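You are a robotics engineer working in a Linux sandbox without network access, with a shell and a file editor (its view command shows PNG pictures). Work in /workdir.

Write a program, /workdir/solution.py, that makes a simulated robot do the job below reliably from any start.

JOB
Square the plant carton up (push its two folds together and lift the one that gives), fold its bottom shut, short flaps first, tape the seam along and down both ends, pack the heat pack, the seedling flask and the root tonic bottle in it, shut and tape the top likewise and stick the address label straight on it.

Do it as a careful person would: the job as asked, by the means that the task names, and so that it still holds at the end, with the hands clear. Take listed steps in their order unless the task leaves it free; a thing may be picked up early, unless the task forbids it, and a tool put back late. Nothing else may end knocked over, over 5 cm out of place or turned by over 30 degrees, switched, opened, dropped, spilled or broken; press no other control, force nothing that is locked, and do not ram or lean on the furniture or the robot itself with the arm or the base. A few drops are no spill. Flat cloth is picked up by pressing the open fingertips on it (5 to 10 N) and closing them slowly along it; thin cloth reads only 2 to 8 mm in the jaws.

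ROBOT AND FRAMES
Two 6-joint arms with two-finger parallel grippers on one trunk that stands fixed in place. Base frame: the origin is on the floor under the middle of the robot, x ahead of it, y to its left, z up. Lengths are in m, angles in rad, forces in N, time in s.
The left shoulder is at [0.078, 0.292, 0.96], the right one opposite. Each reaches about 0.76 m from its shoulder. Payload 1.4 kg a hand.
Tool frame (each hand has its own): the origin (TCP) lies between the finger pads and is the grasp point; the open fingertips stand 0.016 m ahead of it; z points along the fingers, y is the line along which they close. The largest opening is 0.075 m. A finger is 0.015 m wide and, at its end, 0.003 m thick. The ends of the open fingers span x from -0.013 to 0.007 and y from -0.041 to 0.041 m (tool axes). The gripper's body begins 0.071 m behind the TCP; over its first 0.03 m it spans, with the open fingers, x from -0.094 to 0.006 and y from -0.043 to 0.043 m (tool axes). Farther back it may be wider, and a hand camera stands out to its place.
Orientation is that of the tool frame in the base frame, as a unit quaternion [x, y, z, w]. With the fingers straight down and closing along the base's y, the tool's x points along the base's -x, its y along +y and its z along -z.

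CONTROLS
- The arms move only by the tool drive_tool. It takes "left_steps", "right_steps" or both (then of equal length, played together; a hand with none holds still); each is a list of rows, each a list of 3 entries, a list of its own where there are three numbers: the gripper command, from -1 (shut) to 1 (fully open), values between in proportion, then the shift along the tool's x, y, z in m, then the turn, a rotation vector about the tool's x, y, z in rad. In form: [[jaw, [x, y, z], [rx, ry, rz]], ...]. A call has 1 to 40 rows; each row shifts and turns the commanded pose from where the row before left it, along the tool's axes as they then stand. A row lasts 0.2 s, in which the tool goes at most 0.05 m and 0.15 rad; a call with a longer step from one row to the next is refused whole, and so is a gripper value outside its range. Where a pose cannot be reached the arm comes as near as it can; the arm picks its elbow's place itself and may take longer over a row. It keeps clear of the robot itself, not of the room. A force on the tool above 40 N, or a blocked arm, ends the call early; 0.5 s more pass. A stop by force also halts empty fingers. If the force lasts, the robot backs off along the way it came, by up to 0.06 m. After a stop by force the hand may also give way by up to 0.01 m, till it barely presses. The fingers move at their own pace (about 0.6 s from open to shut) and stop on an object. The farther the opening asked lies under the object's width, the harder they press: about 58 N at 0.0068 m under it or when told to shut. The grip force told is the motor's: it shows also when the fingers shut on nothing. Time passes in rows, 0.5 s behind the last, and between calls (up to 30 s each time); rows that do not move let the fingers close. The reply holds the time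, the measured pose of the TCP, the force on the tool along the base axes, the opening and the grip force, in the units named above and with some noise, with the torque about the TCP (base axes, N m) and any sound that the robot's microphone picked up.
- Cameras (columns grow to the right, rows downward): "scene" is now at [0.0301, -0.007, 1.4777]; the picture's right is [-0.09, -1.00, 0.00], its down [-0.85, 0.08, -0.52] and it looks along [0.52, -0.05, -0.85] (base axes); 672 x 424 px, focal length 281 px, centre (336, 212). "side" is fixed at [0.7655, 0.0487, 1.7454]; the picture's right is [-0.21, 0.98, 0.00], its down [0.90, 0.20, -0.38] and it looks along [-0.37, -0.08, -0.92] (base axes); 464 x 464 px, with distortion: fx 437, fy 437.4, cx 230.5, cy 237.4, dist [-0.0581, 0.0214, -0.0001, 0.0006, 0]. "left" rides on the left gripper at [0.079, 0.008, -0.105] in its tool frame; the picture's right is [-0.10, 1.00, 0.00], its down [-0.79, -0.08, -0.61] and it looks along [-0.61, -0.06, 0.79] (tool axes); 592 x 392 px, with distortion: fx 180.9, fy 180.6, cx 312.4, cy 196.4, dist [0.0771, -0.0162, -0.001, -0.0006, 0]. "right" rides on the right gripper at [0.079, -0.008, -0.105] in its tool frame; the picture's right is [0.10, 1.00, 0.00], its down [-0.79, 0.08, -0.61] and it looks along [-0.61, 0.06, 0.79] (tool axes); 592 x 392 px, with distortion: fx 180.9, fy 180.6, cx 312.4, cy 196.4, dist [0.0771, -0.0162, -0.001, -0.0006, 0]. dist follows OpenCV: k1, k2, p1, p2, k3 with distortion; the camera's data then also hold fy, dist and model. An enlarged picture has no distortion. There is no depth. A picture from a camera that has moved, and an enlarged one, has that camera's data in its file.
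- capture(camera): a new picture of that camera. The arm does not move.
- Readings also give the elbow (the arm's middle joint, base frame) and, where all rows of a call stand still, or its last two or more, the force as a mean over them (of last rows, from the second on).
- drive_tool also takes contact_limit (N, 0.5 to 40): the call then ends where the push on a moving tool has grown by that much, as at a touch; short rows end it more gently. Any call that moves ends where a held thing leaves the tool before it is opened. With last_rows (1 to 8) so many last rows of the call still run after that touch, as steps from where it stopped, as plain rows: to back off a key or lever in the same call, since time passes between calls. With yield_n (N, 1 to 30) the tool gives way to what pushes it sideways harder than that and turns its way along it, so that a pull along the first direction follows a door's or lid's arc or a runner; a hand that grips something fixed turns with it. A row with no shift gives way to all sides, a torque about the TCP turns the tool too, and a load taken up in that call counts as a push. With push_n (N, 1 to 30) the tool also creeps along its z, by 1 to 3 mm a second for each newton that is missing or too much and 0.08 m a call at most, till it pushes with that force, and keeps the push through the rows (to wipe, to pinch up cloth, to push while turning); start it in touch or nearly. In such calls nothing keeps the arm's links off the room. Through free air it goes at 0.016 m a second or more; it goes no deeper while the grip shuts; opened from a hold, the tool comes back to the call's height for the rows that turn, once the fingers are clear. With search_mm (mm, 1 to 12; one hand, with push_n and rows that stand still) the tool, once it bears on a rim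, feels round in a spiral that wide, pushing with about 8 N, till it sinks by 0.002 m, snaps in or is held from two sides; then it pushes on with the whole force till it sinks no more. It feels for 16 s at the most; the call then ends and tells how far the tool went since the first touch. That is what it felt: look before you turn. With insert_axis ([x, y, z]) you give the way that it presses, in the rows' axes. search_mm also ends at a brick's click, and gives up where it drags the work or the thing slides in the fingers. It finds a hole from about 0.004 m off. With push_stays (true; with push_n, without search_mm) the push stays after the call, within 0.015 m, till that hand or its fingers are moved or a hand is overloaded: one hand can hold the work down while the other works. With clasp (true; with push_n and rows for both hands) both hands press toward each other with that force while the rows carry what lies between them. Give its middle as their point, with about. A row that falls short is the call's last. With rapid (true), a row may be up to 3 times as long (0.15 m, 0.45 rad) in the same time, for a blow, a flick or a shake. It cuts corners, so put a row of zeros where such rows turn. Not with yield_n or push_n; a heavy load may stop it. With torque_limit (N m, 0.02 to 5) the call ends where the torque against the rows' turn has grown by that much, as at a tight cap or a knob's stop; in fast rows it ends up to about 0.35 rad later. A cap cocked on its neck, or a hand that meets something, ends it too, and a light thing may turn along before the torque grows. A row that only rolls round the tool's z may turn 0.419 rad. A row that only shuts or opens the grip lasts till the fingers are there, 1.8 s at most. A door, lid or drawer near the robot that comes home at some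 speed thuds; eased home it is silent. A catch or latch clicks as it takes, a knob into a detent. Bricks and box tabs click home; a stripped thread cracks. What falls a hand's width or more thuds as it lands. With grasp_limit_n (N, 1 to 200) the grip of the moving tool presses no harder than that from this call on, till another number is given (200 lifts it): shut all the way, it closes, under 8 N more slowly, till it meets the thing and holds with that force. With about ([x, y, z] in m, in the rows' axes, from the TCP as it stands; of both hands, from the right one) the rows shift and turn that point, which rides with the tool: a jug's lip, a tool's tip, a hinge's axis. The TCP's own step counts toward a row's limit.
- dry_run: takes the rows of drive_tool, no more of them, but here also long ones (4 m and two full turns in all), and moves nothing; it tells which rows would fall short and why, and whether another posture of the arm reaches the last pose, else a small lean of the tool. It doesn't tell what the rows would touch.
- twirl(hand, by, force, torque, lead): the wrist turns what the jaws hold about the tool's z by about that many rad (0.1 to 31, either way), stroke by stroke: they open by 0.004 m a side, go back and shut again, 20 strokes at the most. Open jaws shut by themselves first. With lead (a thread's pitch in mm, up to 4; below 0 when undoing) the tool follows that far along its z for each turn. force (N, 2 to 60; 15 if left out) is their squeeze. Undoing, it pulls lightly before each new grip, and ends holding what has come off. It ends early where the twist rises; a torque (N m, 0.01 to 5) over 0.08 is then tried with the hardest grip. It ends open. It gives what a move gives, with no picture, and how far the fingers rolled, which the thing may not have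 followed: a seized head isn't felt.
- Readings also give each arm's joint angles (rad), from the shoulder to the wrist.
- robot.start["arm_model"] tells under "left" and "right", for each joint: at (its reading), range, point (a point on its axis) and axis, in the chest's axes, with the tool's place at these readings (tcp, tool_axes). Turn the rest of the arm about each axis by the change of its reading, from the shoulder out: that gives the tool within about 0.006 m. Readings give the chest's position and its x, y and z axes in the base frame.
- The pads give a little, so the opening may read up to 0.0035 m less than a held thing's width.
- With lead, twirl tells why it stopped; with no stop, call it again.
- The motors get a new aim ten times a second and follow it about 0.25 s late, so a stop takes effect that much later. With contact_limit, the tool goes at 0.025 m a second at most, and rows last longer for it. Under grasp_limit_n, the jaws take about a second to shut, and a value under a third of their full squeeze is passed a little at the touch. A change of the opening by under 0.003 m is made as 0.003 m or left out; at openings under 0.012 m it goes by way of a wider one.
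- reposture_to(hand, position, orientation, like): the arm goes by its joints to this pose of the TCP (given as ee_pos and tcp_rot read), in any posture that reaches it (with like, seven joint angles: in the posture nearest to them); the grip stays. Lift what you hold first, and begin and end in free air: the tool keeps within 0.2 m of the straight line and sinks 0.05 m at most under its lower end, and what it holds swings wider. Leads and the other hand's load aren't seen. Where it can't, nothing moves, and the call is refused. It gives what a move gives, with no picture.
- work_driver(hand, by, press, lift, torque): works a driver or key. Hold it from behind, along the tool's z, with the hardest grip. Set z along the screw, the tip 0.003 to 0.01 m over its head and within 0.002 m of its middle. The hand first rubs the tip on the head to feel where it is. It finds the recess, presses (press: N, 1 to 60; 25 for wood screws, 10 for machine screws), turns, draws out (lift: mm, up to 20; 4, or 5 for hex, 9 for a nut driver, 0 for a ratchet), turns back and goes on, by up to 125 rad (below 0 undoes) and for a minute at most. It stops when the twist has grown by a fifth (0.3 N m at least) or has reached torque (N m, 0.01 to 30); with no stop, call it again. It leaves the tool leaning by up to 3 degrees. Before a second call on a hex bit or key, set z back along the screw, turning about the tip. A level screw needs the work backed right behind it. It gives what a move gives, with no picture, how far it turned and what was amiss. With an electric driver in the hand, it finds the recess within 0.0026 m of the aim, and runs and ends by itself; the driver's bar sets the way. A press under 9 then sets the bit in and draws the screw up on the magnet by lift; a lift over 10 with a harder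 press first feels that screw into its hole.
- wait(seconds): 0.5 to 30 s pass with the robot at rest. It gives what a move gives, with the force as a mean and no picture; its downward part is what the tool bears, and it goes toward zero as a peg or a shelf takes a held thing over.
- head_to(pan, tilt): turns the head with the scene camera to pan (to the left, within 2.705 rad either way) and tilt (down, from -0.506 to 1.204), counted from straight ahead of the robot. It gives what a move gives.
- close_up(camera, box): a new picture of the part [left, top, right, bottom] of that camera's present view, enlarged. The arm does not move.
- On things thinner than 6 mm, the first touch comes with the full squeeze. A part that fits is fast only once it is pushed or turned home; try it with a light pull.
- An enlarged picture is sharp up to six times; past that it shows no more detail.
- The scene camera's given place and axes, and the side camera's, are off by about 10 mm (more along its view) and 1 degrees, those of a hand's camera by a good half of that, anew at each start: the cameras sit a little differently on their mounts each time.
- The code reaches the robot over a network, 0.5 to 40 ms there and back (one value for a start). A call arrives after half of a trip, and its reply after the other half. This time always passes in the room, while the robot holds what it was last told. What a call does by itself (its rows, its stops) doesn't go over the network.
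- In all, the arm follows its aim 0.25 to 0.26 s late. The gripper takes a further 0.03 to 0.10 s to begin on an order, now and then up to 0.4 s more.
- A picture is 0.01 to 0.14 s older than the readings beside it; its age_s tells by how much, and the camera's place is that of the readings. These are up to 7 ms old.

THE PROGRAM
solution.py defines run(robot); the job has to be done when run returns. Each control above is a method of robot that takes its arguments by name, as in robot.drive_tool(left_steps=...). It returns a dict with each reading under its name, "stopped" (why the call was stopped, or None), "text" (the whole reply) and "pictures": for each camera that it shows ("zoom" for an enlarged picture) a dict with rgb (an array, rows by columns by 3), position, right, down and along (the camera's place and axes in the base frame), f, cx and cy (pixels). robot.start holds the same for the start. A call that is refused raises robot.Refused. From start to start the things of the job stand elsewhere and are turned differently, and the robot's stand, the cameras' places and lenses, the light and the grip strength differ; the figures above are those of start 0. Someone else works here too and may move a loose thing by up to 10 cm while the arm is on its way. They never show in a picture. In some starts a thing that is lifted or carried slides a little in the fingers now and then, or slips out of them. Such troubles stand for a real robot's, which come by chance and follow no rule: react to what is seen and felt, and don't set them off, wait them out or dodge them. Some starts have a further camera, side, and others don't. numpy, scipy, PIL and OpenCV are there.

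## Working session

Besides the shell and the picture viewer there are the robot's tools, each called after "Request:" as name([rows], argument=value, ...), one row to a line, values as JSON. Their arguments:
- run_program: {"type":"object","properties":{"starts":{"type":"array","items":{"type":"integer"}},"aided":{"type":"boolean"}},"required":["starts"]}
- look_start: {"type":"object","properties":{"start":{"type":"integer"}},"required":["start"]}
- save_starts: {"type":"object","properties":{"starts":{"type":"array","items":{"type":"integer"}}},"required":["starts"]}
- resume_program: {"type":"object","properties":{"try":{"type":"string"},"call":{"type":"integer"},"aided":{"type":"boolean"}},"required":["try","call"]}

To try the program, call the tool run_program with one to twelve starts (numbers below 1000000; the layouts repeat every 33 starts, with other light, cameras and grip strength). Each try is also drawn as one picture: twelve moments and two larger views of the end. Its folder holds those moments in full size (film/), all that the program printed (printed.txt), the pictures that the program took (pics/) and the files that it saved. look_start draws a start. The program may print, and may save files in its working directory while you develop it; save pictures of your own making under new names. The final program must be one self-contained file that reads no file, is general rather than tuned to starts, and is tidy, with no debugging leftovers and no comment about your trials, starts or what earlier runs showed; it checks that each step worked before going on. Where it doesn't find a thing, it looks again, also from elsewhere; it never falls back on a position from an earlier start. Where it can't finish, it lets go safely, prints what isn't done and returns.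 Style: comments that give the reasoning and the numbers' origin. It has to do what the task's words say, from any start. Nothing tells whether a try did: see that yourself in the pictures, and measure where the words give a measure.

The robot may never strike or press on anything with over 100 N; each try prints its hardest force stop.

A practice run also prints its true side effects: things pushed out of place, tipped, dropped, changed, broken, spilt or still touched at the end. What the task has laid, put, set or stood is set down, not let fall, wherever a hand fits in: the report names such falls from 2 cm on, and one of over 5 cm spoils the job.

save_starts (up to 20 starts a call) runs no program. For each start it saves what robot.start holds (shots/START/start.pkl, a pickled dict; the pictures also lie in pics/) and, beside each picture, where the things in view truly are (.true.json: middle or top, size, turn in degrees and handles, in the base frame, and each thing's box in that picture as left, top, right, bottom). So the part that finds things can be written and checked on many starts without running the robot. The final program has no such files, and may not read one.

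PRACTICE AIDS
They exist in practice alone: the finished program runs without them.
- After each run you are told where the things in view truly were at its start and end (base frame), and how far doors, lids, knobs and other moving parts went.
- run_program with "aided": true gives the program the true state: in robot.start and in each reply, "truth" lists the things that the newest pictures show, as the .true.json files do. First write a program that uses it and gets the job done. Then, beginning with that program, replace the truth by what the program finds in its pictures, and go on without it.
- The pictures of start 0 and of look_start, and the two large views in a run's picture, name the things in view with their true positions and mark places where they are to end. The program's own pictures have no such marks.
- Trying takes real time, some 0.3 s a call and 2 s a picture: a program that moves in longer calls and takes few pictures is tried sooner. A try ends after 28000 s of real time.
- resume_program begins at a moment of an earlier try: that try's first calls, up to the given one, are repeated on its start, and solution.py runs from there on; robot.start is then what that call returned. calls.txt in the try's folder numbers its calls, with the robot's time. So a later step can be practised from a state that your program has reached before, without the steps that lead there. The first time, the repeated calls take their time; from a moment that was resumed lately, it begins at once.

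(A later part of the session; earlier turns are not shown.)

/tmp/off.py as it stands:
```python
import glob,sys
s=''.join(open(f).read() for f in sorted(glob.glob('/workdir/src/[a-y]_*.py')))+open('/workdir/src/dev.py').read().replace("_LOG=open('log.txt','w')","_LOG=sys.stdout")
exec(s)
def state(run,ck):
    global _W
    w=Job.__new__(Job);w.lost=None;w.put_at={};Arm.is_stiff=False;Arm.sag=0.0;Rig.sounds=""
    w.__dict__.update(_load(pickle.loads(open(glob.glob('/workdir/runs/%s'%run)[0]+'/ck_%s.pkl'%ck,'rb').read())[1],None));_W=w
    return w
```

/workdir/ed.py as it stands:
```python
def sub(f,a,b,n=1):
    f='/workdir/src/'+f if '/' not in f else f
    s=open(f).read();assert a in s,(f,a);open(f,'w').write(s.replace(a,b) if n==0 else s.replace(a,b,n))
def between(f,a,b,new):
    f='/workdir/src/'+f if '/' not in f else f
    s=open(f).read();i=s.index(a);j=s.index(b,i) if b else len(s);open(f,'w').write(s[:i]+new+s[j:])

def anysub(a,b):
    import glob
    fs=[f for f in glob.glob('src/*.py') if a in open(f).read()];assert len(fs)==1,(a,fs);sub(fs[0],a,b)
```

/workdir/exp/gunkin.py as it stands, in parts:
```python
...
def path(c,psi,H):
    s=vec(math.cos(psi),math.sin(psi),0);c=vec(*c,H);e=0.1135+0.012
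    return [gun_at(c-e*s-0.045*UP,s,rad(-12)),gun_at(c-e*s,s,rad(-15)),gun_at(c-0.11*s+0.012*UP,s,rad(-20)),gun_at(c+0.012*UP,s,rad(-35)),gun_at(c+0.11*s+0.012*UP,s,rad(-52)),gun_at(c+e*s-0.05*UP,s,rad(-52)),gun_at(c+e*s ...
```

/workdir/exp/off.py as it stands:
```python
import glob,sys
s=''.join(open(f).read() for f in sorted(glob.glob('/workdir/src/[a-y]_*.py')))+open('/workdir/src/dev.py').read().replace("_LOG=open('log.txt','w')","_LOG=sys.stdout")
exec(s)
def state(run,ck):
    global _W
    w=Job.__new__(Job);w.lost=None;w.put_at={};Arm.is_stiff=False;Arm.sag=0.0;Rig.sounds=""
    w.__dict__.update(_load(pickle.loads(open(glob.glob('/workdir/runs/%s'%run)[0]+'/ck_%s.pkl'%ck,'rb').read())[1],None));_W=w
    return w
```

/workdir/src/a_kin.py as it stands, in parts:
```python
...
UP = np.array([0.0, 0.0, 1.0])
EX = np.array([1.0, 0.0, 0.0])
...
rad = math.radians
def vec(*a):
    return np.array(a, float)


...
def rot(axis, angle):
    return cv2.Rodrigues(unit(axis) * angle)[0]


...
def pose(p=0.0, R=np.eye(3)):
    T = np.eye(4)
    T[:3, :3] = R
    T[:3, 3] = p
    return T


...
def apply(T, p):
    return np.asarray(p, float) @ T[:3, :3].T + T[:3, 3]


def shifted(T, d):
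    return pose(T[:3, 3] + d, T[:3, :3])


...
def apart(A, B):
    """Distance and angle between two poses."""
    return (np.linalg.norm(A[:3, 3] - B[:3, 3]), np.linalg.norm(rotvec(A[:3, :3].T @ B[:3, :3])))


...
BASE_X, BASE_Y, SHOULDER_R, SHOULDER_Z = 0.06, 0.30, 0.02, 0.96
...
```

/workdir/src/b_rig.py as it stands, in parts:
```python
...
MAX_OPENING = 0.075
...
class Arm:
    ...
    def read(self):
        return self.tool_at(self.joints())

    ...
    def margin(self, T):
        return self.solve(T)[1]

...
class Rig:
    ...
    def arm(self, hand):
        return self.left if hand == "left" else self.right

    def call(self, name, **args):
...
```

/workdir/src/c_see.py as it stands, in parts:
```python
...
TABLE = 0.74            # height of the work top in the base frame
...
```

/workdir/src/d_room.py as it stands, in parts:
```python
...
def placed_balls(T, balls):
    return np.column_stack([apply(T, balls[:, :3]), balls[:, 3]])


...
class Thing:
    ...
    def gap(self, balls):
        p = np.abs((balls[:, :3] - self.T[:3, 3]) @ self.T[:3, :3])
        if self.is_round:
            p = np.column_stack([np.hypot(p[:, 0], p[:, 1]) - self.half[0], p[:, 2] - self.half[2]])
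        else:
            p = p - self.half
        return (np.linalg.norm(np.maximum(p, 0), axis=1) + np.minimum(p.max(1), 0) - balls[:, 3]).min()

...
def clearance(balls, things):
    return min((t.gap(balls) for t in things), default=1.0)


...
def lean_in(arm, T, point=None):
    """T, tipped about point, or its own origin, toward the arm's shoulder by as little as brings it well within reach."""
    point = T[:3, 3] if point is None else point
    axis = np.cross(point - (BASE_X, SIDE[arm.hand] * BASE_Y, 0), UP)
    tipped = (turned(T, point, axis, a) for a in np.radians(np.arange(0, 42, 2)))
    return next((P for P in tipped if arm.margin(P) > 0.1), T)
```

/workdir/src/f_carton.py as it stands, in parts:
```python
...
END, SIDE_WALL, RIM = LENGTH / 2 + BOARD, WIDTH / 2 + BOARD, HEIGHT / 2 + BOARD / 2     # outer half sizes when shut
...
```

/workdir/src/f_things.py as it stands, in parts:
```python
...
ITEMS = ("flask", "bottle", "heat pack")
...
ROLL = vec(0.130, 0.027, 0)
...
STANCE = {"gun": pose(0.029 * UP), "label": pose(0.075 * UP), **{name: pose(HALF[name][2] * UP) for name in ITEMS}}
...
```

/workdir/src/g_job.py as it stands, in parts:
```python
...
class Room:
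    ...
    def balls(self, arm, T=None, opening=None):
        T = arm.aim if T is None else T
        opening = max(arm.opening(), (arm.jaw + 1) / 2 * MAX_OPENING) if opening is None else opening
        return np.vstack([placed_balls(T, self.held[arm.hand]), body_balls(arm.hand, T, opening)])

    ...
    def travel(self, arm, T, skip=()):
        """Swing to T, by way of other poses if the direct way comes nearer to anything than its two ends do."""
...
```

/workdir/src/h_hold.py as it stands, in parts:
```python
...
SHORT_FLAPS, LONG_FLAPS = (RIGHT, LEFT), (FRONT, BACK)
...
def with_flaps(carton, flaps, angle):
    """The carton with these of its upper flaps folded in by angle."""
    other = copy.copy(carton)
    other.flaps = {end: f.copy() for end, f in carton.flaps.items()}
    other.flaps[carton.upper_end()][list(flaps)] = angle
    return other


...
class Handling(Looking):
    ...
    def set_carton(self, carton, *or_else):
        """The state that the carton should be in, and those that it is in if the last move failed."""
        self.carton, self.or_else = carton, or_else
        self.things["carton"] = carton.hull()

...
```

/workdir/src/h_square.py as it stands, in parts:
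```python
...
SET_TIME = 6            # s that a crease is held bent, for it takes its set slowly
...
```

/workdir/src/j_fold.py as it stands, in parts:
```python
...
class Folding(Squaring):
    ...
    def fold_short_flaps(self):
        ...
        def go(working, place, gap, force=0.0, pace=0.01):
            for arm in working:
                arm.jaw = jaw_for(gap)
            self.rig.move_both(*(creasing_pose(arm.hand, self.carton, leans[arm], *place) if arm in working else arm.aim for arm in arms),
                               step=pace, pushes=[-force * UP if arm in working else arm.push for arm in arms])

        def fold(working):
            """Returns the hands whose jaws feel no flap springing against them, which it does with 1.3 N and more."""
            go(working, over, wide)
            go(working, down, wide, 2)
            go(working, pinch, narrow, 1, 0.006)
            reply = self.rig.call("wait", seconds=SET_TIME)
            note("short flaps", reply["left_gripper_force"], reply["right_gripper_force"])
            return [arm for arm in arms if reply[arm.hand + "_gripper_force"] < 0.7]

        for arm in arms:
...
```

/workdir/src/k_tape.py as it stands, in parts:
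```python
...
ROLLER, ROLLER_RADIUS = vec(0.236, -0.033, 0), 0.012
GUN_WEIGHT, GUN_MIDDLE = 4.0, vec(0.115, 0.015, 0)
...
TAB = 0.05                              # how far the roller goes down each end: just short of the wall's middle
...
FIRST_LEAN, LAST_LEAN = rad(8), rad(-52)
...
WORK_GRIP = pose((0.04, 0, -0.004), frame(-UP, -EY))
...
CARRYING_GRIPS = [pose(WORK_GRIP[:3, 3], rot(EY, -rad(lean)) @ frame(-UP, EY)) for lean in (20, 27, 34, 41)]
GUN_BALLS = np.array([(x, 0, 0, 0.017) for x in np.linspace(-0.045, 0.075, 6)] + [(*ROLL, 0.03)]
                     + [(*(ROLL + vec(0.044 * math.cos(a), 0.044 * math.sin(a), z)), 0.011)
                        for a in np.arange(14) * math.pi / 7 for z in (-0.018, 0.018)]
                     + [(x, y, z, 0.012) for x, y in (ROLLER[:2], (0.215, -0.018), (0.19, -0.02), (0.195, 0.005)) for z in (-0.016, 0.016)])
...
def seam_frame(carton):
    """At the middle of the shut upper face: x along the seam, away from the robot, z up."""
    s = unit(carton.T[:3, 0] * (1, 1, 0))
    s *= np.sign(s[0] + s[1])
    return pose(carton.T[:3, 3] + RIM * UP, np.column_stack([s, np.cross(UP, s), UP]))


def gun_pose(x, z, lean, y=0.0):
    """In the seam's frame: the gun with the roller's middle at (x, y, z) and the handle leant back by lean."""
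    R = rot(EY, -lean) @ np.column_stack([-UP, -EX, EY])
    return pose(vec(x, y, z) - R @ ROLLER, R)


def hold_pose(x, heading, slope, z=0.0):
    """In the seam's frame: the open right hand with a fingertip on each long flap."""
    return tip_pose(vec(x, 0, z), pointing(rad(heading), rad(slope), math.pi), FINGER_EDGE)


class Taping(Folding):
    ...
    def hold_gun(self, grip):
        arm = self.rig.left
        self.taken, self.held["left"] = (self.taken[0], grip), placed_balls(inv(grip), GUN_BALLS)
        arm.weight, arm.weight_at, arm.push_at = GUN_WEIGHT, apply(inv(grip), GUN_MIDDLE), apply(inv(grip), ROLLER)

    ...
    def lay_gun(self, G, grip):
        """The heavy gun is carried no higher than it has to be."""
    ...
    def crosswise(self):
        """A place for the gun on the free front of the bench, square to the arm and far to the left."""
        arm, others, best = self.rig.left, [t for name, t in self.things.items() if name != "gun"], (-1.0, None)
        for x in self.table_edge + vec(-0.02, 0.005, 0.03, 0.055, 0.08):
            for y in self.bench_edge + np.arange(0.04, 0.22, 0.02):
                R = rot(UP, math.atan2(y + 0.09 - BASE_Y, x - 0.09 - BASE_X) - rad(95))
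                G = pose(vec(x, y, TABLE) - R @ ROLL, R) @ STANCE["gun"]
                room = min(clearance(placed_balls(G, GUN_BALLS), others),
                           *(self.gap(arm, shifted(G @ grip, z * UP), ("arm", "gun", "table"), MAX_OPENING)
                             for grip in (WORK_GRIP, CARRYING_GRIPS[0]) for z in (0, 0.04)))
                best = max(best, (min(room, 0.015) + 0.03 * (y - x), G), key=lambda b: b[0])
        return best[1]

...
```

View /tmp/a.png

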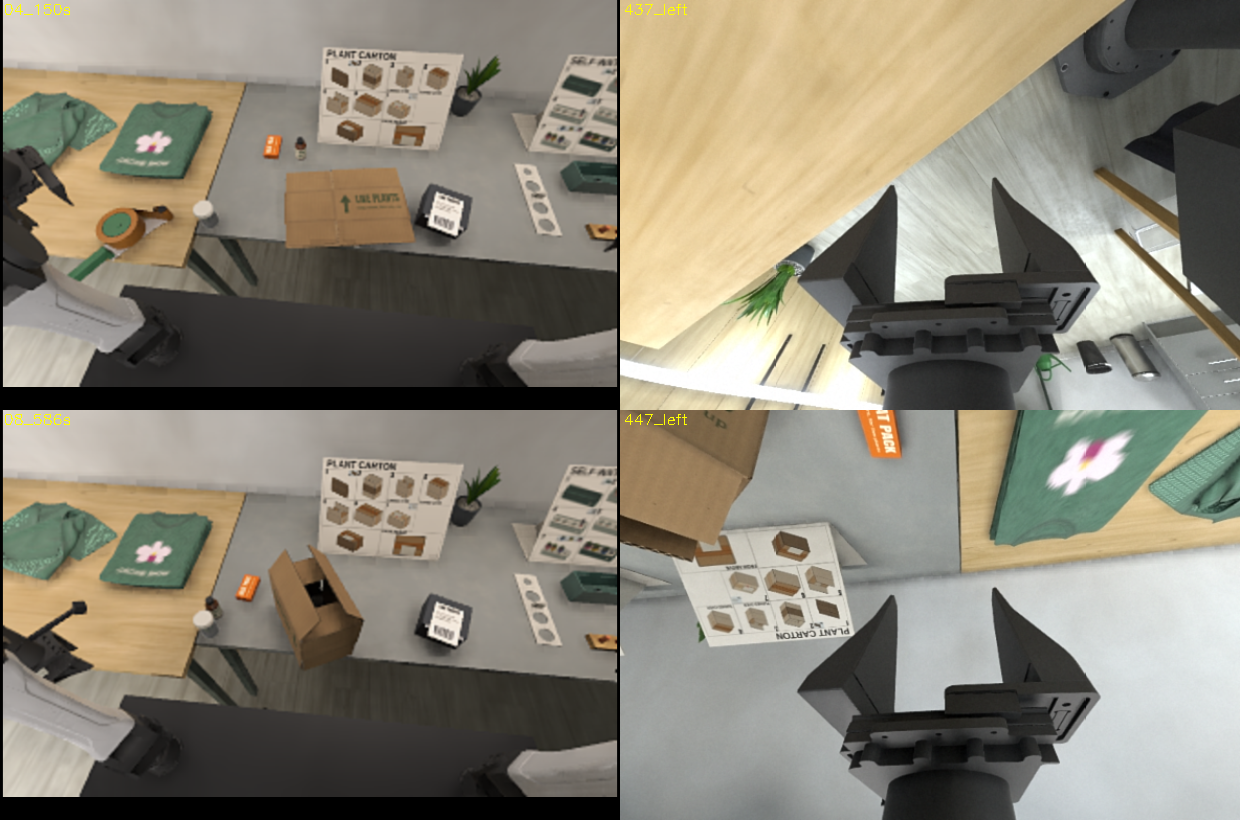

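```bash
cd /workdir && cat > /tmp/sw.py <<'E'
exec(open('/workdir/exp/off.py').read())
def note(*a): pass
for run in ['167_start%d'%s for s in range(309,319)]+['165_start%d'%s for s in (297,298,299,300,301,302,303,304,305,306,325)]:
    out=[]
    for dx in (0,0.05,0.08,0.11):
        w=state(run,7)
        rig=w.rig;arm=rig.left;paths=[]
        def play(p,*a,**k):
            for ar,way in p.items(): ar.aim=way[-1];ar.told=way[-1];paths.append(way)
        rig.play=play
        arm.opening=lambda:0.022;rig.right.opening=lambda:0.075
        C=w.carton
        G=w.places['gun'];arm.aim=shifted(G@WORK_GRIP,0.05*UP);arm.jaw=-1;arm.load='gun';w.taken=(G,WORK_GRIP);w.things.pop('gun');w.hold_gun(WORK_GRIP)
        if dx==0: out.append('edge %.2f com %.3f y %.3f'%(w.table_edge,apply(G,GUN_MIDDLE)[0]-w.table_edge,apply(G,GUN_MIDDLE)[1]-w.bench_edge))
        arm.aim=shifted(arm.aim,dx*EX)
        low=clearance(w.balls(arm),[w.things[n] for n in ITEMS]),clearance(w.balls(arm),[w.things['shirts']]),arm.margin(arm.aim)
        w.set_carton(with_flaps(C,LONG_FLAPS,math.pi/2));w.seam=seam_frame(w.carton)
        rig.right.aim=rig.right.told=w.seam@hold_pose(0.05,73,22)
        T0=arm.aim;arm.aim=lean_in(arm,shifted(arm.aim,(TABLE+0.2-arm.aim[2,3])*UP));lean=apart(T0,arm.aim)[1]
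        try: w.travel(arm,w.seam@gun_pose(-END-ROLLER_RADIUS-0.02,-TAB,FIRST_LEAN,0.04)@WORK_GRIP)
        except Mishap as e: out.append('fail');continue
        g=min(clearance(w.balls(arm,P),[w.things[n] for n in ITEMS]) for P in paths[-1])
        cx=min(apply(P,arm.weight_at)[0] for P in paths[-1][:30])-w.table_edge
        out.append('%.3f %.3f m%.2f l%.2f g%.2f cx%.2f'%(*low,lean,g,cx))
    print(run[9:],' | '.join(out))
E
python3 /tmp/sw.py 2>&1 | tail -22; grep -n "^ROLL\b\|^FLAP\|FLAP =" src/*.py
```

```text
309 edge 0.34 com -0.039 y 0.197 | 0.095 0.114 m0.64 l0.00 g0.10 cx-0.08 | 0.104 0.065 m0.51 l0.00 g0.11 cx-0.09 | 0.106 0.037 m0.45 l0.00 g0.11 cx-0.09 | 0.114 0.015 m0.39 l0.00 g0.12 cx-0.09
310 edge 0.34 com -0.039 y 0.197 | 0.106 0.114 m0.59 l0.00 g0.10 cx-0.08 | 0.116 0.065 m0.46 l0.00 g0.11 cx-0.09 | 0.130 0.037 m0.40 l0.00 g0.11 cx-0.09 | 0.146 0.015 m0.34 l0.00 g0.16 cx-0.09
311 edge 0.35 com -0.038 y 0.175 | 0.082 0.101 m0.19 l0.14 g0.12 cx-0.04 | 0.098 0.053 m0.04 l0.21 g0.14 cx-0.03 | 0.106 0.026 m-0.06 l0.24 g0.15 cx-0.03 | 0.093 0.011 m-0.19 l0.31 g0.16 cx-0.03
312 edge 0.34 com -0.039 y 0.196 | 0.099 0.105 m0.58 l0.00 g0.12 cx-0.07 | 0.110 0.057 m0.51 l0.03 g0.12 cx-0.07 | 0.121 0.030 m0.45 l0.07 g0.13 cx-0.07 | 0.112 0.012 m0.40 l0.10 g0.13 cx-0.07
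313 edge 0.26 com -0.038 y 0.192 | 0.118 0.089 m0.56 l0.00 g0.11 cx-0.01 | 0.127 0.041 m0.53 l0.03 g0.11 cx0.04 | 0.124 0.017 m0.51 l0.03 g0.12 cx0.04 | 0.126 0.011 m0.48 l0.03 g0.13 cx0.04
314 edge 0.30 com -0.038 y 0.195 | 0.106 0.100 m0.60 l0.00 g0.11 cx-0.02 | 0.116 0.052 m0.47 l0.00 g0.11 cx-0.03 | 0.112 0.026 m0.40 l0.00 g0.11 cx-0.03 | 0.115 0.011 m0.33 l0.00 g0.12 cx-0.03
315 edge 0.29 com -0.038 y 0.194 | 0.101 0.096 m0.75 l0.00 g0.11 cx-0.02 | 0.115 0.048 m0.63 l0.00 g0.11 cx0.01 | 0.111 0.022 m0.56 l0.00 g0.11 cx0.00 | 0.108 0.011 m0.49 l0.00 g0.11 cx0.00
316 edge 0.30 com -0.038 y 0.194 | 0.103 0.099 m0.61 l0.00 g0.10 cx-0.02 | 0.116 0.051 m0.48 l0.00 g0.11 cx-0.02 | 0.113 0.025 m0.41 l0.00 g0.11 cx-0.02 | 0.114 0.011 m0.34 l0.00 g0.12 cx-0.03
317 edge 0.25 com -0.038 y 0.192 | 0.112 0.090 m0.63 l0.00 g0.10 cx-0.02 | 0.111 0.042 m0.48 l0.00 g0.10 cx0.03 | 0.119 0.018 m0.40 l0.00 g0.11 cx0.03 | 0.121 0.011 m0.33 l0.00 g0.11 cx0.03
318 edge 0.24 com -0.037 y 0.192 | 0.113 0.086 m0.69 l0.00 g0.11 cx-0.01 | 0.118 0.039 m0.56 l0.00 g0.11 cx0.03 | 0.125 0.016 m0.49 l0.00 g0.11 cx0.06 | 0.122 0.011 m0.42 l0.00 g0.12 cx0.06
297 edge 0.29 com -0.038 y 0.194 | 0.105 0.098 m0.56 l0.00 g0.11 cx-0.02 | 0.120 0.050 m0.44 l0.00 g0.11 cx-0.02 | 0.117 0.024 m0.36 l0.00 g0.11 cx-0.02 | 0.117 0.011 m0.30 l0.00 g0.12 cx-0.02
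298 edge 0.29 com -0.038 y 0.194 | 0.102 0.100 m0.64 l0.00 g0.10 cx-0.02 | 0.116 0.051 m0.50 l0.00 g0.11 cx-0.03 | 0.111 0.025 m0.42 l0.00 g0.11 cx-0.03 | 0.108 0.011 m0.35 l0.00 g0.11 cx-0.03
299 edge 0.25 com -0.038 y 0.192 | 0.114 0.088 m0.67 l0.00 g0.10 cx-0.01 | 0.119 0.041 m0.55 l0.00 g0.11 cx0.03 | 0.116 0.017 m0.48 l0.00 g0.11 cx0.05 | 0.120 0.011 m0.41 l0.00 g0.12 cx0.05
300 edge 0.30 com -0.038 y 0.195 | 0.112 0.101 m0.67 l0.00 g0.10 cx-0.02 | 0.118 0.053 m0.54 l0.00 g0.10 cx-0.02 | 0.117 0.027 m0.46 l0.00 g0.11 cx-0.03 | 0.122 0.011 m0.40 l0.00 g0.12 cx-0.03
301 edge 0.34 com -0.039 y 0.196 | 0.093 0.109 m0.62 l0.00 g0.11 cx-0.06 | 0.104 0.061 m0.51 l0.00 g0.11 cx-0.07 | 0.102 0.033 m0.44 l0.00 g0.11 cx-0.07 | 0.105 0.013 m0.38 l0.00 g0.12 cx-0.07
302 edge 0.30 com -0.038 y 0.194 | 0.116 0.095 m0.53 l0.03 g0.11 cx-0.01 | 0.108 0.047 m0.48 l0.07 g0.12 cx-0.01 | 0.110 0.022 m0.45 l0.07 g0.13 cx-0.01 | 0.117 0.011 m0.35 l0.10 g0.14 cx-0.01
303 edge 0.35 com -0.039 y 0.175 | 0.092 0.102 m0.22 l0.14 g0.11 cx-0.05 | 0.083 0.054 m0.06 l0.21 g0.11 cx-0.06 | 0.088 0.027 m-0.05 l0.24 g0.13 cx-0.03 | 0.099 0.011 m-0.18 l0.28 g0.15 cx-0.03
304 edge 0.30 com -0.038 y 0.194 | 0.103 0.099 m0.63 l0.00 g0.10 cx-0.02 | 0.110 0.051 m0.50 l0.00 g0.11 cx-0.02 | 0.110 0.025 m0.43 l0.00 g0.11 cx-0.02 | 0.116 0.011 m0.36 l0.00 g0.12 cx-0.03
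305 edge 0.29 com -0.038 y 0.193 | 0.108 0.094 m0.60 l0.00 g0.11 cx-0.01 | 0.115 0.046 m0.51 l0.00 g0.12 cx0.01 | 0.116 0.021 m0.45 l0.03 g0.12 cx0.00 | 0.122 0.011 m0.39 l0.07 g0.13 cx0.00
306 edge 0.29 com -0.038 y 0.193 | 0.109 0.093 m0.58 l0.00 g0.11 cx-0.01 | 0.116 0.046 m0.49 l0.03 g0.11 cx0.02 | 0.117 0.020 m0.43 l0.03 g0.12 cx0.02 | fail
325 edge 0.36 com -0.039 y 0.196 | 0.108 0.107 m0.61 l0.00 g0.11 cx-0.06 | 0.106 0.059 m0.55 l0.00 g0.12 cx-0.06 | 0.101 0.032 m0.49 l0.03 g0.12 cx-0.07 | 0.102 0.012 m0.43 l0.07 g0.12 cx-0.07
src/f_things.py:11:ROLL = vec(0.130, 0.027, 0)
```

```bash
cd /workdir && cat > /tmp/cw.py <<'E'
exec(open('/workdir/exp/off.py').read())
NOTES=[]
def note(*a): NOTES.append(a)
def crosswise(self,x0,k):
        arm, others, best = self.rig.left, [t for name, t in self.things.items() if name != "gun"], (-1.0, None)
        for x in self.table_edge + vec(-0.02, 0.005, 0.03, 0.055, 0.08):
            for y in self.bench_edge + np.arange(0.04, 0.22, 0.02):
                R = rot(UP, math.atan2(y + 0.09 - BASE_Y, x - 0.09 - BASE_X) - rad(95))
                G = pose(vec(x, y, TABLE) - R @ ROLL, R) @ STANCE["gun"]
                room = min(clearance(placed_balls(G, GUN_BALLS), others),
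                           *(self.gap(arm, shifted(G @ grip, z * UP), ("arm", "gun", "table"), MAX_OPENING)
                             for grip in (WORK_GRIP, CARRYING_GRIPS[0]) for z in (0, 0.04)))
                best = max(best, (min(room, 0.015) + 0.03 * y-k*abs(x-self.table_edge-x0), G,x-self.table_edge,y-self.bench_edge,room), key=lambda b: b[0])
        return best[1:]
import os
for d in sorted(glob.glob('/workdir/runs/16[357]_*')):
    run=os.path.basename(d);out=[]
    for x0,k in((-0.02,0.03),(0.005,0.02),(0.03,0.02)):
        w=state(run,0);rig=w.rig;arm=rig.left
        def play(p,*a,**k):
            for ar,way in p.items(): ar.aim=way[-1];ar.told=way[-1]
        rig.play=play;arm.opening=lambda:0.022;rig.right.opening=lambda:0.075
        arm.settle=lambda *a:None;arm.ease=lambda:None;arm.grip=lambda *a:None
        G,x,y,room=crosswise(w,x0,k);H=w.places['gun']
        grip=max(CARRYING_GRIPS, key=lambda grip: min(0.12, *(arm.margin(shifted(P @ grip, 0.04 * UP)) for P in (G, H))))
        arm.aim=shifted(H@grip,0.05*UP);arm.jaw=-1;arm.load='gun';w.taken=(H,grip);w.things.pop('gun');w.hold_gun(grip)
        NOTES.clear()
        try: w.lay_gun(G,grip);r=[n[1] for n in NOTES if n[0]=='low way']
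        except Mishap as e: r='fail'
        out.append('x%.3f y%.2f r%.3f %s'%(x,y,room,r))
    print(run[9:],' | '.join(out))
E
python3 /tmp/cw.py 2>&1 | tail -36
```

```text
286 x-0.020 y0.20 r0.030 [False] | x0.005 y0.20 r0.045 [False] | x0.030 y0.20 r0.056 [True]
287 x-0.020 y0.20 r0.054 [True] | x0.005 y0.20 r0.056 [True] | x0.030 y0.20 r0.057 [False]
288 x-0.020 y0.20 r0.045 [True] | x0.005 y0.20 r0.046 [True] | x0.030 y0.20 r0.047 [True]
289 x0.030 y0.20 r0.025 [False] | x0.030 y0.20 r0.025 [False] | x0.030 y0.20 r0.025 [False]
290 x-0.020 y0.20 r0.046 [True] | x0.005 y0.20 r0.047 [True] | x0.030 y0.20 r0.042 [True]
291 x-0.020 y0.20 r0.047 [False] | x0.005 y0.20 r0.048 [False] | x0.030 y0.20 r0.049 [False]
292 x-0.020 y0.20 r0.046 [True] | x0.005 y0.20 r0.047 [True] | x0.030 y0.20 r0.047 [True]
293 x-0.020 y0.20 r0.054 [True] | x0.005 y0.20 r0.055 [True] | x0.030 y0.20 r0.056 [True]
294 x-0.020 y0.20 r0.050 [False] | x0.005 y0.20 r0.051 [True] | x0.030 y0.20 r0.052 [False]
295 x-0.020 y0.20 r0.049 [True] | x0.005 y0.20 r0.050 [True] | x0.030 y0.20 r0.050 [True]
296 x-0.020 y0.20 r0.055 [True] | x0.005 y0.20 r0.039 [True] | x0.030 y0.20 r0.022 [True]
297 x-0.020 y0.20 r0.061 [False] | x0.005 y0.20 r0.062 [True] | x0.030 y0.20 r0.056 [True]
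298 x-0.020 y0.20 r0.052 [False] | x0.005 y0.20 r0.053 [True] | x0.030 y0.20 r0.054 [False]
299 x-0.020 y0.20 r0.046 [True] | x0.005 y0.20 r0.047 [True] | x0.030 y0.20 r0.045 [True]
300 x-0.020 y0.20 r0.048 [True] | x0.005 y0.20 r0.049 [True] | x0.030 y0.20 r0.050 [True]
301 x-0.020 y0.20 r0.052 [True] | x0.005 y0.20 r0.053 [True] | x0.030 y0.20 r0.054 [True]
302 x-0.020 y0.20 r0.046 [True] | x0.005 y0.20 r0.047 [True] | x0.030 y0.20 r0.047 [True]
303 x-0.020 y0.18 r0.030 [True] | x-0.020 y0.18 r0.030 [True] | x0.030 y0.16 r0.017 [True]
304 x-0.020 y0.20 r0.052 [False] | x0.005 y0.20 r0.053 [True] | x0.030 y0.20 r0.054 [True]
305 x-0.020 y0.20 r0.052 [True] | x0.005 y0.20 r0.053 [True] | x0.030 y0.20 r0.050 [True]
306 x-0.020 y0.20 r0.054 [True] | x0.005 y0.20 r0.055 [True] | x0.030 y0.20 r0.049 [True]
325 x-0.020 y0.20 r0.048 [True] | x0.005 y0.20 r0.049 [True] | x0.030 y0.20 r0.049 [True]
307 x-0.020 y0.20 r0.044 [True] | x0.005 y0.20 r0.045 [True] | x0.030 y0.20 r0.046 [True]
308 x-0.020 y0.20 r0.055 [True] | x0.005 y0.20 r0.042 [True] | x0.030 y0.20 r0.025 [True]
309 x-0.020 y0.20 r0.052 [True] | x0.005 y0.20 r0.053 [True] | x0.030 y0.20 r0.053 [True]
310 x-0.020 y0.20 r0.058 [True] | x0.005 y0.20 r0.059 [True] | x0.030 y0.20 r0.059 [True]
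311 x-0.020 y0.18 r0.026 [True] | x-0.020 y0.18 r0.026 [True] | x0.030 y0.16 r0.015 [True]
312 x-0.020 y0.20 r0.053 [True] | x0.005 y0.20 r0.053 [True] | x0.030 y0.20 r0.054 [True]
313 x-0.020 y0.20 r0.037 [True] | x0.005 y0.20 r0.038 [True] | x0.030 y0.20 r0.039 [True]
314 x-0.020 y0.20 r0.057 [True] | x0.005 y0.20 r0.058 [True] | x0.030 y0.20 r0.058 [True]
315 x-0.020 y0.20 r0.036 [True] | x0.005 y0.20 r0.037 [True] | x0.030 y0.20 r0.038 [True]
316 x-0.020 y0.20 r0.055 [True] | x0.005 y0.20 r0.056 [True] | x0.030 y0.20 r0.057 [True]
317 x-0.020 y0.20 r0.054 [False] | x0.005 y0.20 r0.055 [False] | x0.030 y0.20 r0.047 [False]
318 x-0.020 y0.20 r0.045 [True] | x0.005 y0.20 r0.046 [True] | x0.030 y0.20 r0.043 [True]
```

```bash
cd /workdir && python3 - <<'E'
exec(open('ed.py').read())
sub('k_tape.py','''        """A place for the gun on the free front of the bench, square to the arm and far to the left."""''',
'''        """A place for the gun on the free front of the bench, square to the arm and far to the left.

        It is best well in from the edge, so that the gun would stay on the bench if it slipped from the jaws.
        """''')
sub('k_tape.py','''best = max(best, (min(room, 0.015) + 0.03 * (y - x), G), key=lambda b: b[0])''',
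'''best = max(best, (min(room, 0.025) + 0.03 * y - 0.02 * abs(x - self.table_edge - 0.03), G), key=lambda b: b[0])''')
sub('j_fold.py','''        def fold(working):
            """Returns the hands whose jaws feel no flap springing against them, which it does with 1.3 N and more."""
            go(working, over, wide)
            go(working, down, wide, 2)
            go(working, pinch, narrow, 1, 0.006)
            reply = self.rig.call("wait", seconds=SET_TIME)
            note("short flaps", reply["left_gripper_force"], reply["right_gripper_force"])
            return [arm for arm in arms if reply[arm.hand + "_gripper_force"] < 0.7]
''','''        def held_up():
            """A hand that gets its flap down ends up to 0.017 m over its aim, and one that does not 0.03 m and more."""
            note("held up", *(arm.read()[2, 3] - arm.aim[2, 3] for arm in arms))
            return [arm for arm in arms if arm.read()[2, 3] - arm.aim[2, 3] > 0.023]

        def fold(working):
            """Returns the hands that are held up, or whose jaws feel no flap springing against them with its 1.3 N or more."""
            go(working, over, wide)
            go(working, down, wide, 2)
            for force in (6, 10):       # a fingertip that sticks on the flap near its crease has a short lever
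                if stuck := held_up():
                    go(stuck, down, wide, force)
            go(working, pinch, narrow, 1, 0.006)
            reply = self.rig.call("wait", seconds=SET_TIME)
            note("short flaps", reply["left_gripper_force"], reply["right_gripper_force"])
            return [arm for arm in arms if reply[arm.hand + "_gripper_force"] < 0.7 or arm in held_up()]
''')
E
./md 167 307 4 2 "pinched"
```

```text
resume try runs/167_start307 call 321
```

Request:
resume_program(try="runs/167_start307", call=321)

```text
start 307: the program ran to its end; ended at 647 s after 114 calls; force stops 0; side effects: none; picture: runs/168_start307/film.png
truly, at the start (base frame, m): heat pack middle [0.618, 0.335, 0.751], turned -30.0 degrees; plant carton inside top [0.417, 0.129, 0.818], turned -89.0 degrees; seedling flask middle [0.364, 0.305, 0.779], turned 88.0 degrees; root tonic bottle middle [0.471, 0.365, 0.781], turned -93.0 degrees; address label middle [0.493, -0.239, 0.815], turned -84.0 degrees; plant carton back bottom flap middle [0.376, -0.022, 0.751], turned to 0.0 degrees (shut 90.0, open 0.0); plant carton left bottom flap middle [0.376, 0.163, 0.748], turned to 0.0 degrees (shut 90.0, open 0.0); plant carton back wall middle [0.47, -0.02, 0.751], turned to 178.0 degrees (shut 90.0, open 0.0); plant carton front bottom flap middle [0.373, 0.128, 0.742], turned to 0.0 degrees (shut 90.0, open 0.0); plant carton left wall middle [0.466, 0.165, 0.748], turned to 2.0 degrees (shut 90.0, open 0.0); plant carton back top flap middle [0.564, -0.018, 0.751], turned to 0.0 degrees (shut 90.0, open 0.0); label feeder middle [0.519, -0.236, 0.777], turned -84.0 degrees; plant carton left top flap middle [0.556, 0.167, 0.748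], turned to 0.0 degrees (shut 90.0, open 0.0); plant carton front top flap middle [0.561, 0.132, 0.742], turned to 0.0 degrees (shut 90.0, open 0.0); green tape gun middle [0.531, 0.478, 0.769], turned 0.0 degrees
truly, at the end (base frame, m): plant carton middle [0.41, 0.007, 0.871], turned -89.0 degrees; heat pack middle [0.557, 0.495, 0.751], turned 22.0 degrees; plant carton inside top [0.487, 0.008, 0.921], turned -89.0 degrees; seedling flask middle [0.414, 0.492, 0.779], turned 115.0 degrees; root tonic bottle middle [0.336, 0.493, 0.781], turned -66.0 degrees; address label middle [0.493, -0.239, 0.815], turned -84.0 degrees; green tape gun middle [0.233, 0.732, 0.769], turned -18.0 degrees; parts block middle [0.408, -0.72, 0.748], turned -90.0 degrees; level float middle [0.408, -0.763, 0.789], turned -90.0 degrees; pot deck middle [0.518, -0.495, 0.754], turned -2.0 degrees; level tube middle [0.408, -0.812, 0.78], turned -90.0 degrees
truly, parts that move: plant carton back bottom flap turns from 90 (shut) to 0 (open) degrees: 0 at the start, -23.9 to 70.4 on the way, 39.7 at the end; plant carton left bottom flap turns from 90 (shut) to 0 (open) degrees: 0 at the start, 0 to 156.4 on the way, 93.8 at the end; plant carton back wall turns from 90 (shut) to 0 (open) degrees: 178 at the start, 45 to 178 on the way, 91.6 at the end; plant carton front bottom flap turns from 90 (shut) to 0 (open) degrees: 0 at the start, -6.3 to 0.2 on the way, -1.4 at the end; plant carton left wall turns from 90 (shut) to 0 (open) degrees: 2 at the start, 2 to 135 on the way, 88.4 at the end; plant carton back top flap turns from 90 (shut) to 0 (open) degrees: 0 at the start, 0 to 12.8 on the way, 8.2 at the end; plant carton left top flap turns from 90 (shut) to 0 (open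) degrees: 0 at the start, 0 to 0.5 on the way, 0.5 at the end; plant carton front top flap turns from 90 (shut) to 0 (open) degrees: 0 at the start, -15.7 to 0.2 on the way, -4 at the end
```

```bash
cd /workdir && grep -v " see " runs/168_start307/log.txt | cut -c1-150 | head -30; ./md 167 308 4 2 "pinched"
```

```text
===== 4 fold the bottom's short flaps in cpu 1
[326] carton False [0.4806 0.005  0.871 ] 88.99377075818244 [60963] fill 0.976 off 0.0012
[328] held up 0.0369134436062879 0.03543564236697527
[329] held up 0.03583847904728532 0.03465739575821114
[332] short flaps 0.0 0.9
[332] held up 0.03348711593492715 0.03456619841508901
[333] pinched l tip [0.4998 0.1096 0.9222] m-a [26. -4. 33.] a8.8 F [-0.8  0.6  7.7] op 0.0187
[333] pinched r tip [ 0.4867 -0.0937  0.9232] m-a [24.  8. 35.] a8.1 F [3.4 2.7 9.1] op 0.0182
[335] MISHAP a short flap has not folded
[336] mishap l tip [0.4724 0.1073 0.9595] m-a [ 1.  8. -3.] a2.1 F [-11.3   6.4  -5.9] op 0.0497
[336] mishap r tip [ 0.4639 -0.0933  0.9624] m-a [ 2. -6. -1.] a1.8 F [-10.3  -5.1  -4.7] op 0.0504
[348] carton False [0.4825 0.0063 0.871 ] 88.99377075818244 [49975] fill 0.894 off 0.0116
[356] carton False [0.4819 0.0063 0.871 ] 88.99377075818244 [60508] fill 0.959 off 0.0018
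[358] held up 0.020197290483538022 0.03479567720893384
[359] held up 0.019007340859345634 0.033682586517632784
[362] short flaps 6.4 0.2
[362] held up 0.0166995494507145 0.03434350279073206
[367] held up 0.01684107328026141 0.035843651932702225
[368] held up 0.017028422007717814 0.03453615556553824
[371] short flaps 1.3 0.3
[371] held up 0.016877622407835524 0.033959709550618444
[372] pinched l tip [0.4796 0.1045 0.9054] m-a [15. -9. 17.] a6.3 F [ 0.9 -1.6  4.2] op 0.0173
[372] pinched r tip [ 0.4849 -0.0996  0.9224] m-a [12.  3. 34.] a5.6 F [ 0.1  0.7 11.5] op 0.0180
[374] MISHAP a short flap has not folded
[375] mishap l tip [0.4625 0.1015 0.96  ] m-a [-1.  3. -3.] a0.6 F [-11.5   5.9  -5.9] op 0.0502
[375] mishap r tip [ 0.4707 -0.0886  0.9642] m-a [-1. -1.  1.] a0.6 F [-9.  -4.6 -5.4] op 0.0502
[387] carton False [0.4825 0.0063 0.871 ] 88.99377075818244 [55583] fill 0.896 off 0.0076
[396] carton False [0.4831 0.0056 0.871 ] 88.99377075818244 [65835] fill 0.968 off 0.0030
[398] held up -0.0007120258362336429 0.005145459783269413
[398] held up -0.0007120258362336429 0.005145459783269413
resume try runs/167_start308 call 307
```

```bash
cd /workdir && ls runs/168_start307/ | tr '\n' ' '; sed -n 30,60p <(grep -v " see " runs/168_start307/log.txt) | cut -c1-150; cat exp/deb.py
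```

```text
calls.txt ck_5.pkl ck_6.pkl film film.png log.txt pics printed.txt rec.pkl s_333_pinched.png s_336_mishap.png s_372_pinched.png s_375_mishap.png s_402_pinched.png s_414_step5.png s_435_step6.png solution.py [398] held up -0.0007120258362336429 0.005145459783269413
  !! call 399 drive_tool stopped in row 3 (right hand): the held thing left the tool; the commanded pose is now the measured one []
[401] short flaps 2.9 3.2
[401] held up -0.003962111119553802 0.003645170184358837
[401] held up -0.003962111119553802 0.003645170184358837
[402] pinched l tip [0.4549 0.1114 0.884 ] m-a [-1. -1. -4.] a0.7 F [-3.   0.6 -1.6] op 0.0185
[402] pinched r tip [ 0.4796 -0.0984  0.8917] m-a [0. 5. 4.] a1.6 F [-1.7  0.1  0.1] op 0.0182
[409] carton False [0.48   0.0056 0.871 ] 88.99377075818244 [66193] fill 0.961 off 0.0031
CKPT 5 414
===== 5 crease the bottom's far flap cpu 6
[414] pinch 2 left 47 0.02
[414] pinch 2 right 25 -0.013753975230970106
[414] crease (array([0.48  , 0.0056]), 1.5707963267948966) 0.02
[416] carton False [0.48   0.0063 0.871 ] 88.99377075818244 [66656] fill 0.963 off 0.0015
[417] at flap [ 0.0008 -0.0004 -0.0059]
[419] pinch 0.07 0.0034 7.3
[422] rolled (np.float64(0.002938269491116469), np.float64(0.030969544891102863))
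[430] carton False [0.4825 0.0081 0.871 ] 88.99377075818244 [67337] fill 0.952 off 0.0048
CKPT 6 435
def main(w):
    global DEBUG
    DEBUG=lambda tag: (snap(w.rig,tag,FOCUS,SPAN,CAMS),st(tag),tt(w)) if tag in TAGS else None
    steps=w.steps();last=w.next+COUNT
    while w.next<min(len(steps),last):
        log('=====',w.next,steps[w.next][0],'cpu %.0f'%_time.process_time())
        try: w.do(*steps[w.next][1:]);w.next+=1
        finally: snap(w.rig,'step%d'%w.next,(0.46,0.12,0.8),0.27,('scene',));tt(w)
        ckpt(w,str(w.next))
FOCUS,SPAN,CAMS=(0.5,0.03,0.85),0.22,('scene',)
```

```bash
cd /workdir && d=runs/168_start307; ./mont 3 430 $d/s_333_pinched.png $d/s_372_pinched.png $d/s_402_pinched.png
```

```text
(no output)
```

View /tmp/a.png

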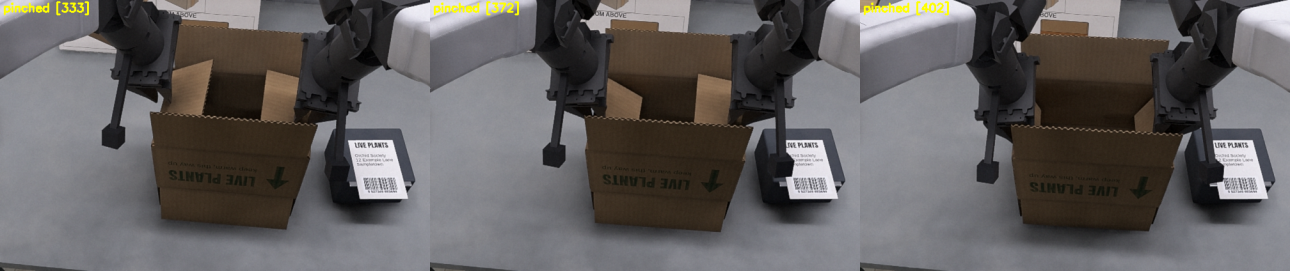

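```bash
cd /workdir && for h in left right; do ./rc 168 307 327 331 $h | cut -c1-165; done; ./rc 168 307 357 361 right | cut -c1-165;  ./rc 168 307 397 400 right | cut -c1-165; sed -n 1,30p src/f_carton.py
```

```text
327 drive_ 7 aim [0.468 0.101 0.979] told [0.478 0.157 0.987] read [0.473 0.128 0.986] q [0.39 0.59 1.02 1.22 1.64 0.29] F [-8. 10. -3.] op 0.050 
328 drive_ 8 aim [0.468 0.101 0.904] told [0.473 0.096 0.984] read [0.501 0.12  0.948] q [0.39 0.52 1.32 0.83 1.66 0.29] F [-2.  6. 15.] op 0.050 
329 drive_ 1 aim [0.468 0.101 0.904] told [0.469 0.098 0.897] read [0.5   0.12  0.947] q [0.39 0.52 1.32 0.83 1.66 0.3 ] F [-1.  7. 17.] op 0.050 
330 drive_ 1 aim [0.468 0.101 0.904] told [0.462 0.103 0.883] read [0.499 0.12  0.944] q [0.39 0.52 1.33 0.82 1.65 0.3 ] F [ 2.  5. 22.] op 0.050 
331 drive_ 3 aim [0.469 0.117 0.904] told [0.454 0.108 0.869] read [0.5   0.111 0.945] q [0.38 0.51 1.36 0.77 1.56 0.28] F [ 3. -0.  8.] op 0.028 
327 drive_ 7 aim [ 0.459 -0.089  0.979] told [ 0.458 -0.156  0.981] read [ 0.459 -0.116  0.985] q [0.44 0.52 1.14 1.16 1.71 0.49] F [ -8. -10.  -2.] op 0.050 
328 drive_ 8 aim [ 0.459 -0.089  0.904] told [ 0.461 -0.087  0.982] read [ 0.485 -0.101  0.945] q [0.44 0.48 1.39 0.8  1.68 0.49] F [ 2. -4. 16.] op 0.050 
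329 drive_ 1 aim [ 0.459 -0.089  0.904] told [ 0.457 -0.088  0.895] read [ 0.485 -0.101  0.945] q [0.44 0.48 1.39 0.8  1.68 0.49] F [-0. -6. 18.] op 0.050 
330 drive_ 1 aim [ 0.459 -0.089  0.904] told [ 0.45  -0.093  0.881] read [ 0.485 -0.1    0.943] q [0.44 0.48 1.39 0.8  1.68 0.49] F [-1. -6. 22.] op 0.050 
331 drive_ 3 aim [ 0.458 -0.105  0.904] told [ 0.441 -0.099  0.867] read [ 0.484 -0.093  0.944] q [0.43 0.46 1.44 0.73 1.62 0.48] F [ 3.  1. 11.] op 0.018 
357 drive_ 7 aim [ 0.469 -0.089  0.979] told [ 0.476 -0.146  0.982] read [ 0.47  -0.089  0.985] q [0.44 0.57 1.07 1.13 1.6  0.41] F [3. 2. 2.] op 0.050 
358 drive_ 8 aim [ 0.469 -0.089  0.904] told [ 0.47  -0.086  0.981] read [ 0.485 -0.084  0.945] q [0.45 0.53 1.33 0.82 1.61 0.41] F [ 1. -1. 17.] op 0.050 
359 drive_ 1 aim [ 0.469 -0.089  0.904] told [ 0.467 -0.088  0.894] read [ 0.486 -0.085  0.943] q [0.45 0.52 1.34 0.82 1.61 0.41] F [-4. -2. 17.] op 0.050 
360 drive_ 1 aim [ 0.469 -0.089  0.904] told [ 0.459 -0.093  0.88 ] read [ 0.485 -0.084  0.942] q [0.45 0.52 1.34 0.81 1.62 0.41] F [-1. -1. 23.] op 0.050 
361 drive_ 3 aim [ 0.469 -0.105  0.904] told [ 0.451 -0.098  0.866] read [ 0.486 -0.1    0.944] q [0.41 0.49 1.38 0.79 1.59 0.38] F [ 3.  2. 12.] op 0.018 
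397 drive_ 7 aim [ 0.475 -0.09   0.979] told [ 0.486 -0.147  0.982] read [ 0.475 -0.087  0.985] q [0.44 0.61 1.01 1.16 1.56 0.34] F [-12.  -7.  -6.] op 0.050 
398 drive_ 8 aim [ 0.475 -0.09   0.904] told [ 0.476 -0.086  0.981] read [ 0.477 -0.086  0.914] q [0.44 0.59 1.34 0.83 1.57 0.34] F [2. 0. 6.] op 0.050 
399 drive_ 3 aim [ 0.477 -0.106  0.904] told [ 0.473 -0.088  0.894] read [ 0.479 -0.096  0.913] q [0.41 0.58 1.36 0.82 1.53 0.31] F [-1. -0. -0.] op 0.018 stopped in
400 drive_ 1 aim [ 0.477 -0.106  0.904] told [ 0.479 -0.096  0.913] read [ 0.479 -0.097  0.912] q [0.41 0.58 1.36 0.82 1.53 0.31] F [-7. -0. -1.] op 0.018 


# ---------------------------------------------------------------- the carton

END, SIDE_WALL, RIM = LENGTH / 2 + BOARD, WIDTH / 2 + BOARD, HEIGHT / 2 + BOARD / 2     # outer half sizes when shut
TOP, BOTTOM = 1, -1
FRONT, RIGHT, BACK, LEFT = range(4)
LYING = np.column_stack([EY, UP, EX])       # the carton's axes as it lies at first, its bottom toward the robot


class Carton:
    """Four walls hinged into a loop, with a flap at each end of each.

    T is its middle: x along the long walls, y from the front wall to the back wall, z toward the top flaps.
    angle is 0 when flat and a right angle when square; flaps[end] holds how far each flap is folded in.
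    """

    def __init__(self, R, xy, angle=math.pi / 2, flaps=None):
        self.angle = angle
        self.flaps = {TOP: np.zeros(4), BOTTOM: np.zeros(4)} if flaps is None else {e: f.copy() for e, f in flaps.items()}
        self.T = pose((*xy[:2], 0.0), R)
        self.T[2, 3] = TABLE - self.plates()[..., 2].min()

    def hinges(self):
        """The four creases between the walls, from the left fold round by the front wall."""
        rise = WIDTH / 2 * vec(-math.cos(self.angle), math.sin(self.angle), 0)
        return np.array([s * LENGTH / 2 * EX + r * rise for s, r in ((1, -1), (-1, -1), (-1, 1), (1, 1))])

    def plates(self):
        """The eight corners of each wall and flap."""
```

```bash
cd /workdir && grep -n "def tt\|def snap\|def truth\|def st(" -A14 src/dev.py | cut -c1-220 | head -70; grep -n "^LENGTH\|LENGTH, \|BOARD =" src/*.py | head -3
```

```text
20:def st(tag,*arms,C=None,at=None):
21-    for a in arms or _W.rig.arms:
22-        M=a.read();p=apply(M,a.push_at if at is None else at)
23-        log('[%d]'%ncall(),tag,a.hand[0],'tip',(p if C is None else apply(inv(C),p)).round(4),'m-a',((M[:3,3]-a.aim[:3,3])*1000).round(0),'a%.1f'%math.degrees(apart(M,a.aim)[1]),'F',a.force(),'op %.4f'%a.opening())
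24:def truth(rig,keys=None):
25-    for r in _REC[::-1]:
26-        if 'truth' in r['r']: return {t['name']:t for t in r['r']['truth']}
27-    return {t['name']:t for t in rig.robot.start['truth']}
28-def tr(rig,tag=''):
29-    t=truth(rig)
30-    c=t.get('plant carton',{})
31-    log('   T',tag,c.get('centre'),c.get('yaw'),c.get('tilt'),{''.join(x[0] for x in k.split()[2:]).replace('bbf','Kb').replace('btf','Kt').replace('fbf','Fb').replace('ftf','Ft').replace('lbf','Lb').replace('ltf','Lt
32-def dump():
33-    pickle.dump(_REC,open('rec.pkl','wb'))
34-def zoom_at(rig,cam,p,half,name=None):
35-    if cam not in _W.eyes.wide: _W.eyes.wide[cam]=View(rig.picture(cam))
36-    v=_W.eyes.wide[cam] if cam=='side' else _W.eyes.lens(cam)
37-    u=v.project(np.array(p));r=v.f[0]*half/apply(inv(v.T),p)[2];rx=r*v.size[0]/v.size[1]
38-    pic=rig.picture(cam,[max(0,u[0]-rx),max(0,u[1]-r),min(v.size[0],u[0]+rx),min(v.size[1],u[1]+r)])
--
41:def snap(rig,name,p=(0.42,0.03,0.82),half=0.22,cams=('scene','side')):
42-    ims=[]
43-    for cam in cams:
44-        try:
45-            if cam in HANDS: im=rig.picture(cam)['rgb']
46-            else: im=zoom_at(rig,cam,p,half)['rgb']
47-        except Exception as e:
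48-            log('snap',cam,e); continue
49-        ims.append(cv2.resize(im,(im.shape[1]*424//im.shape[0],424),interpolation=cv2.INTER_AREA))
50-    im=np.hstack(ims)[:,:,::-1].copy()
51-    cv2.putText(im,name+' [%d]'%ncall(),(5,18),0,0.6,(0,255,255),2)
52-    cv2.imwrite('s_%03d_%s.png'%(ncall(),name),im)
53-def note(*a): log('[%d]'%ncall(),*a)
54-_FT=find_thing;_NV=[0]
55-def find_thing(view,name,region,is_down=False):
--
95:def tt(w):
96-    if not aided(w): return
97-    t=truth(w.rig);tr(w.rig)
98-    log('   I',' '.join('%s %s y%.0f t%.0f;'%(n,np.round(t[k]['handles'][0] if n=='gun' else t[k]['centre'],3).tolist(),t[k]['yaw'],t[k].get('tilt',0)) for k,n in _NAMES.items() if k in t))
99-Failed=Mishap
100-from scipy.optimize import least_squares
101-def joints_of(hand, reading):
102-    s, r = SIDE[hand], reading
103-    return vec(-s * r[0], r[1], r[3], r[4], s * (r[5] - math.pi / 2), -s * r[6])
104-
105-
106-def reading_of(hand, q):
107-    s = SIDE[hand]
108-    return [float(v) for v in (-s * q[0], q[1], 0.0, q[2], q[3], s * q[4] + math.pi / 2, -s * q[5])]
109-
src/c_see.py:139:LENGTH, WIDTH, HEIGHT, FLAP, BOARD = 0.22, 0.15, 0.111, 0.0755, 0.0035
```

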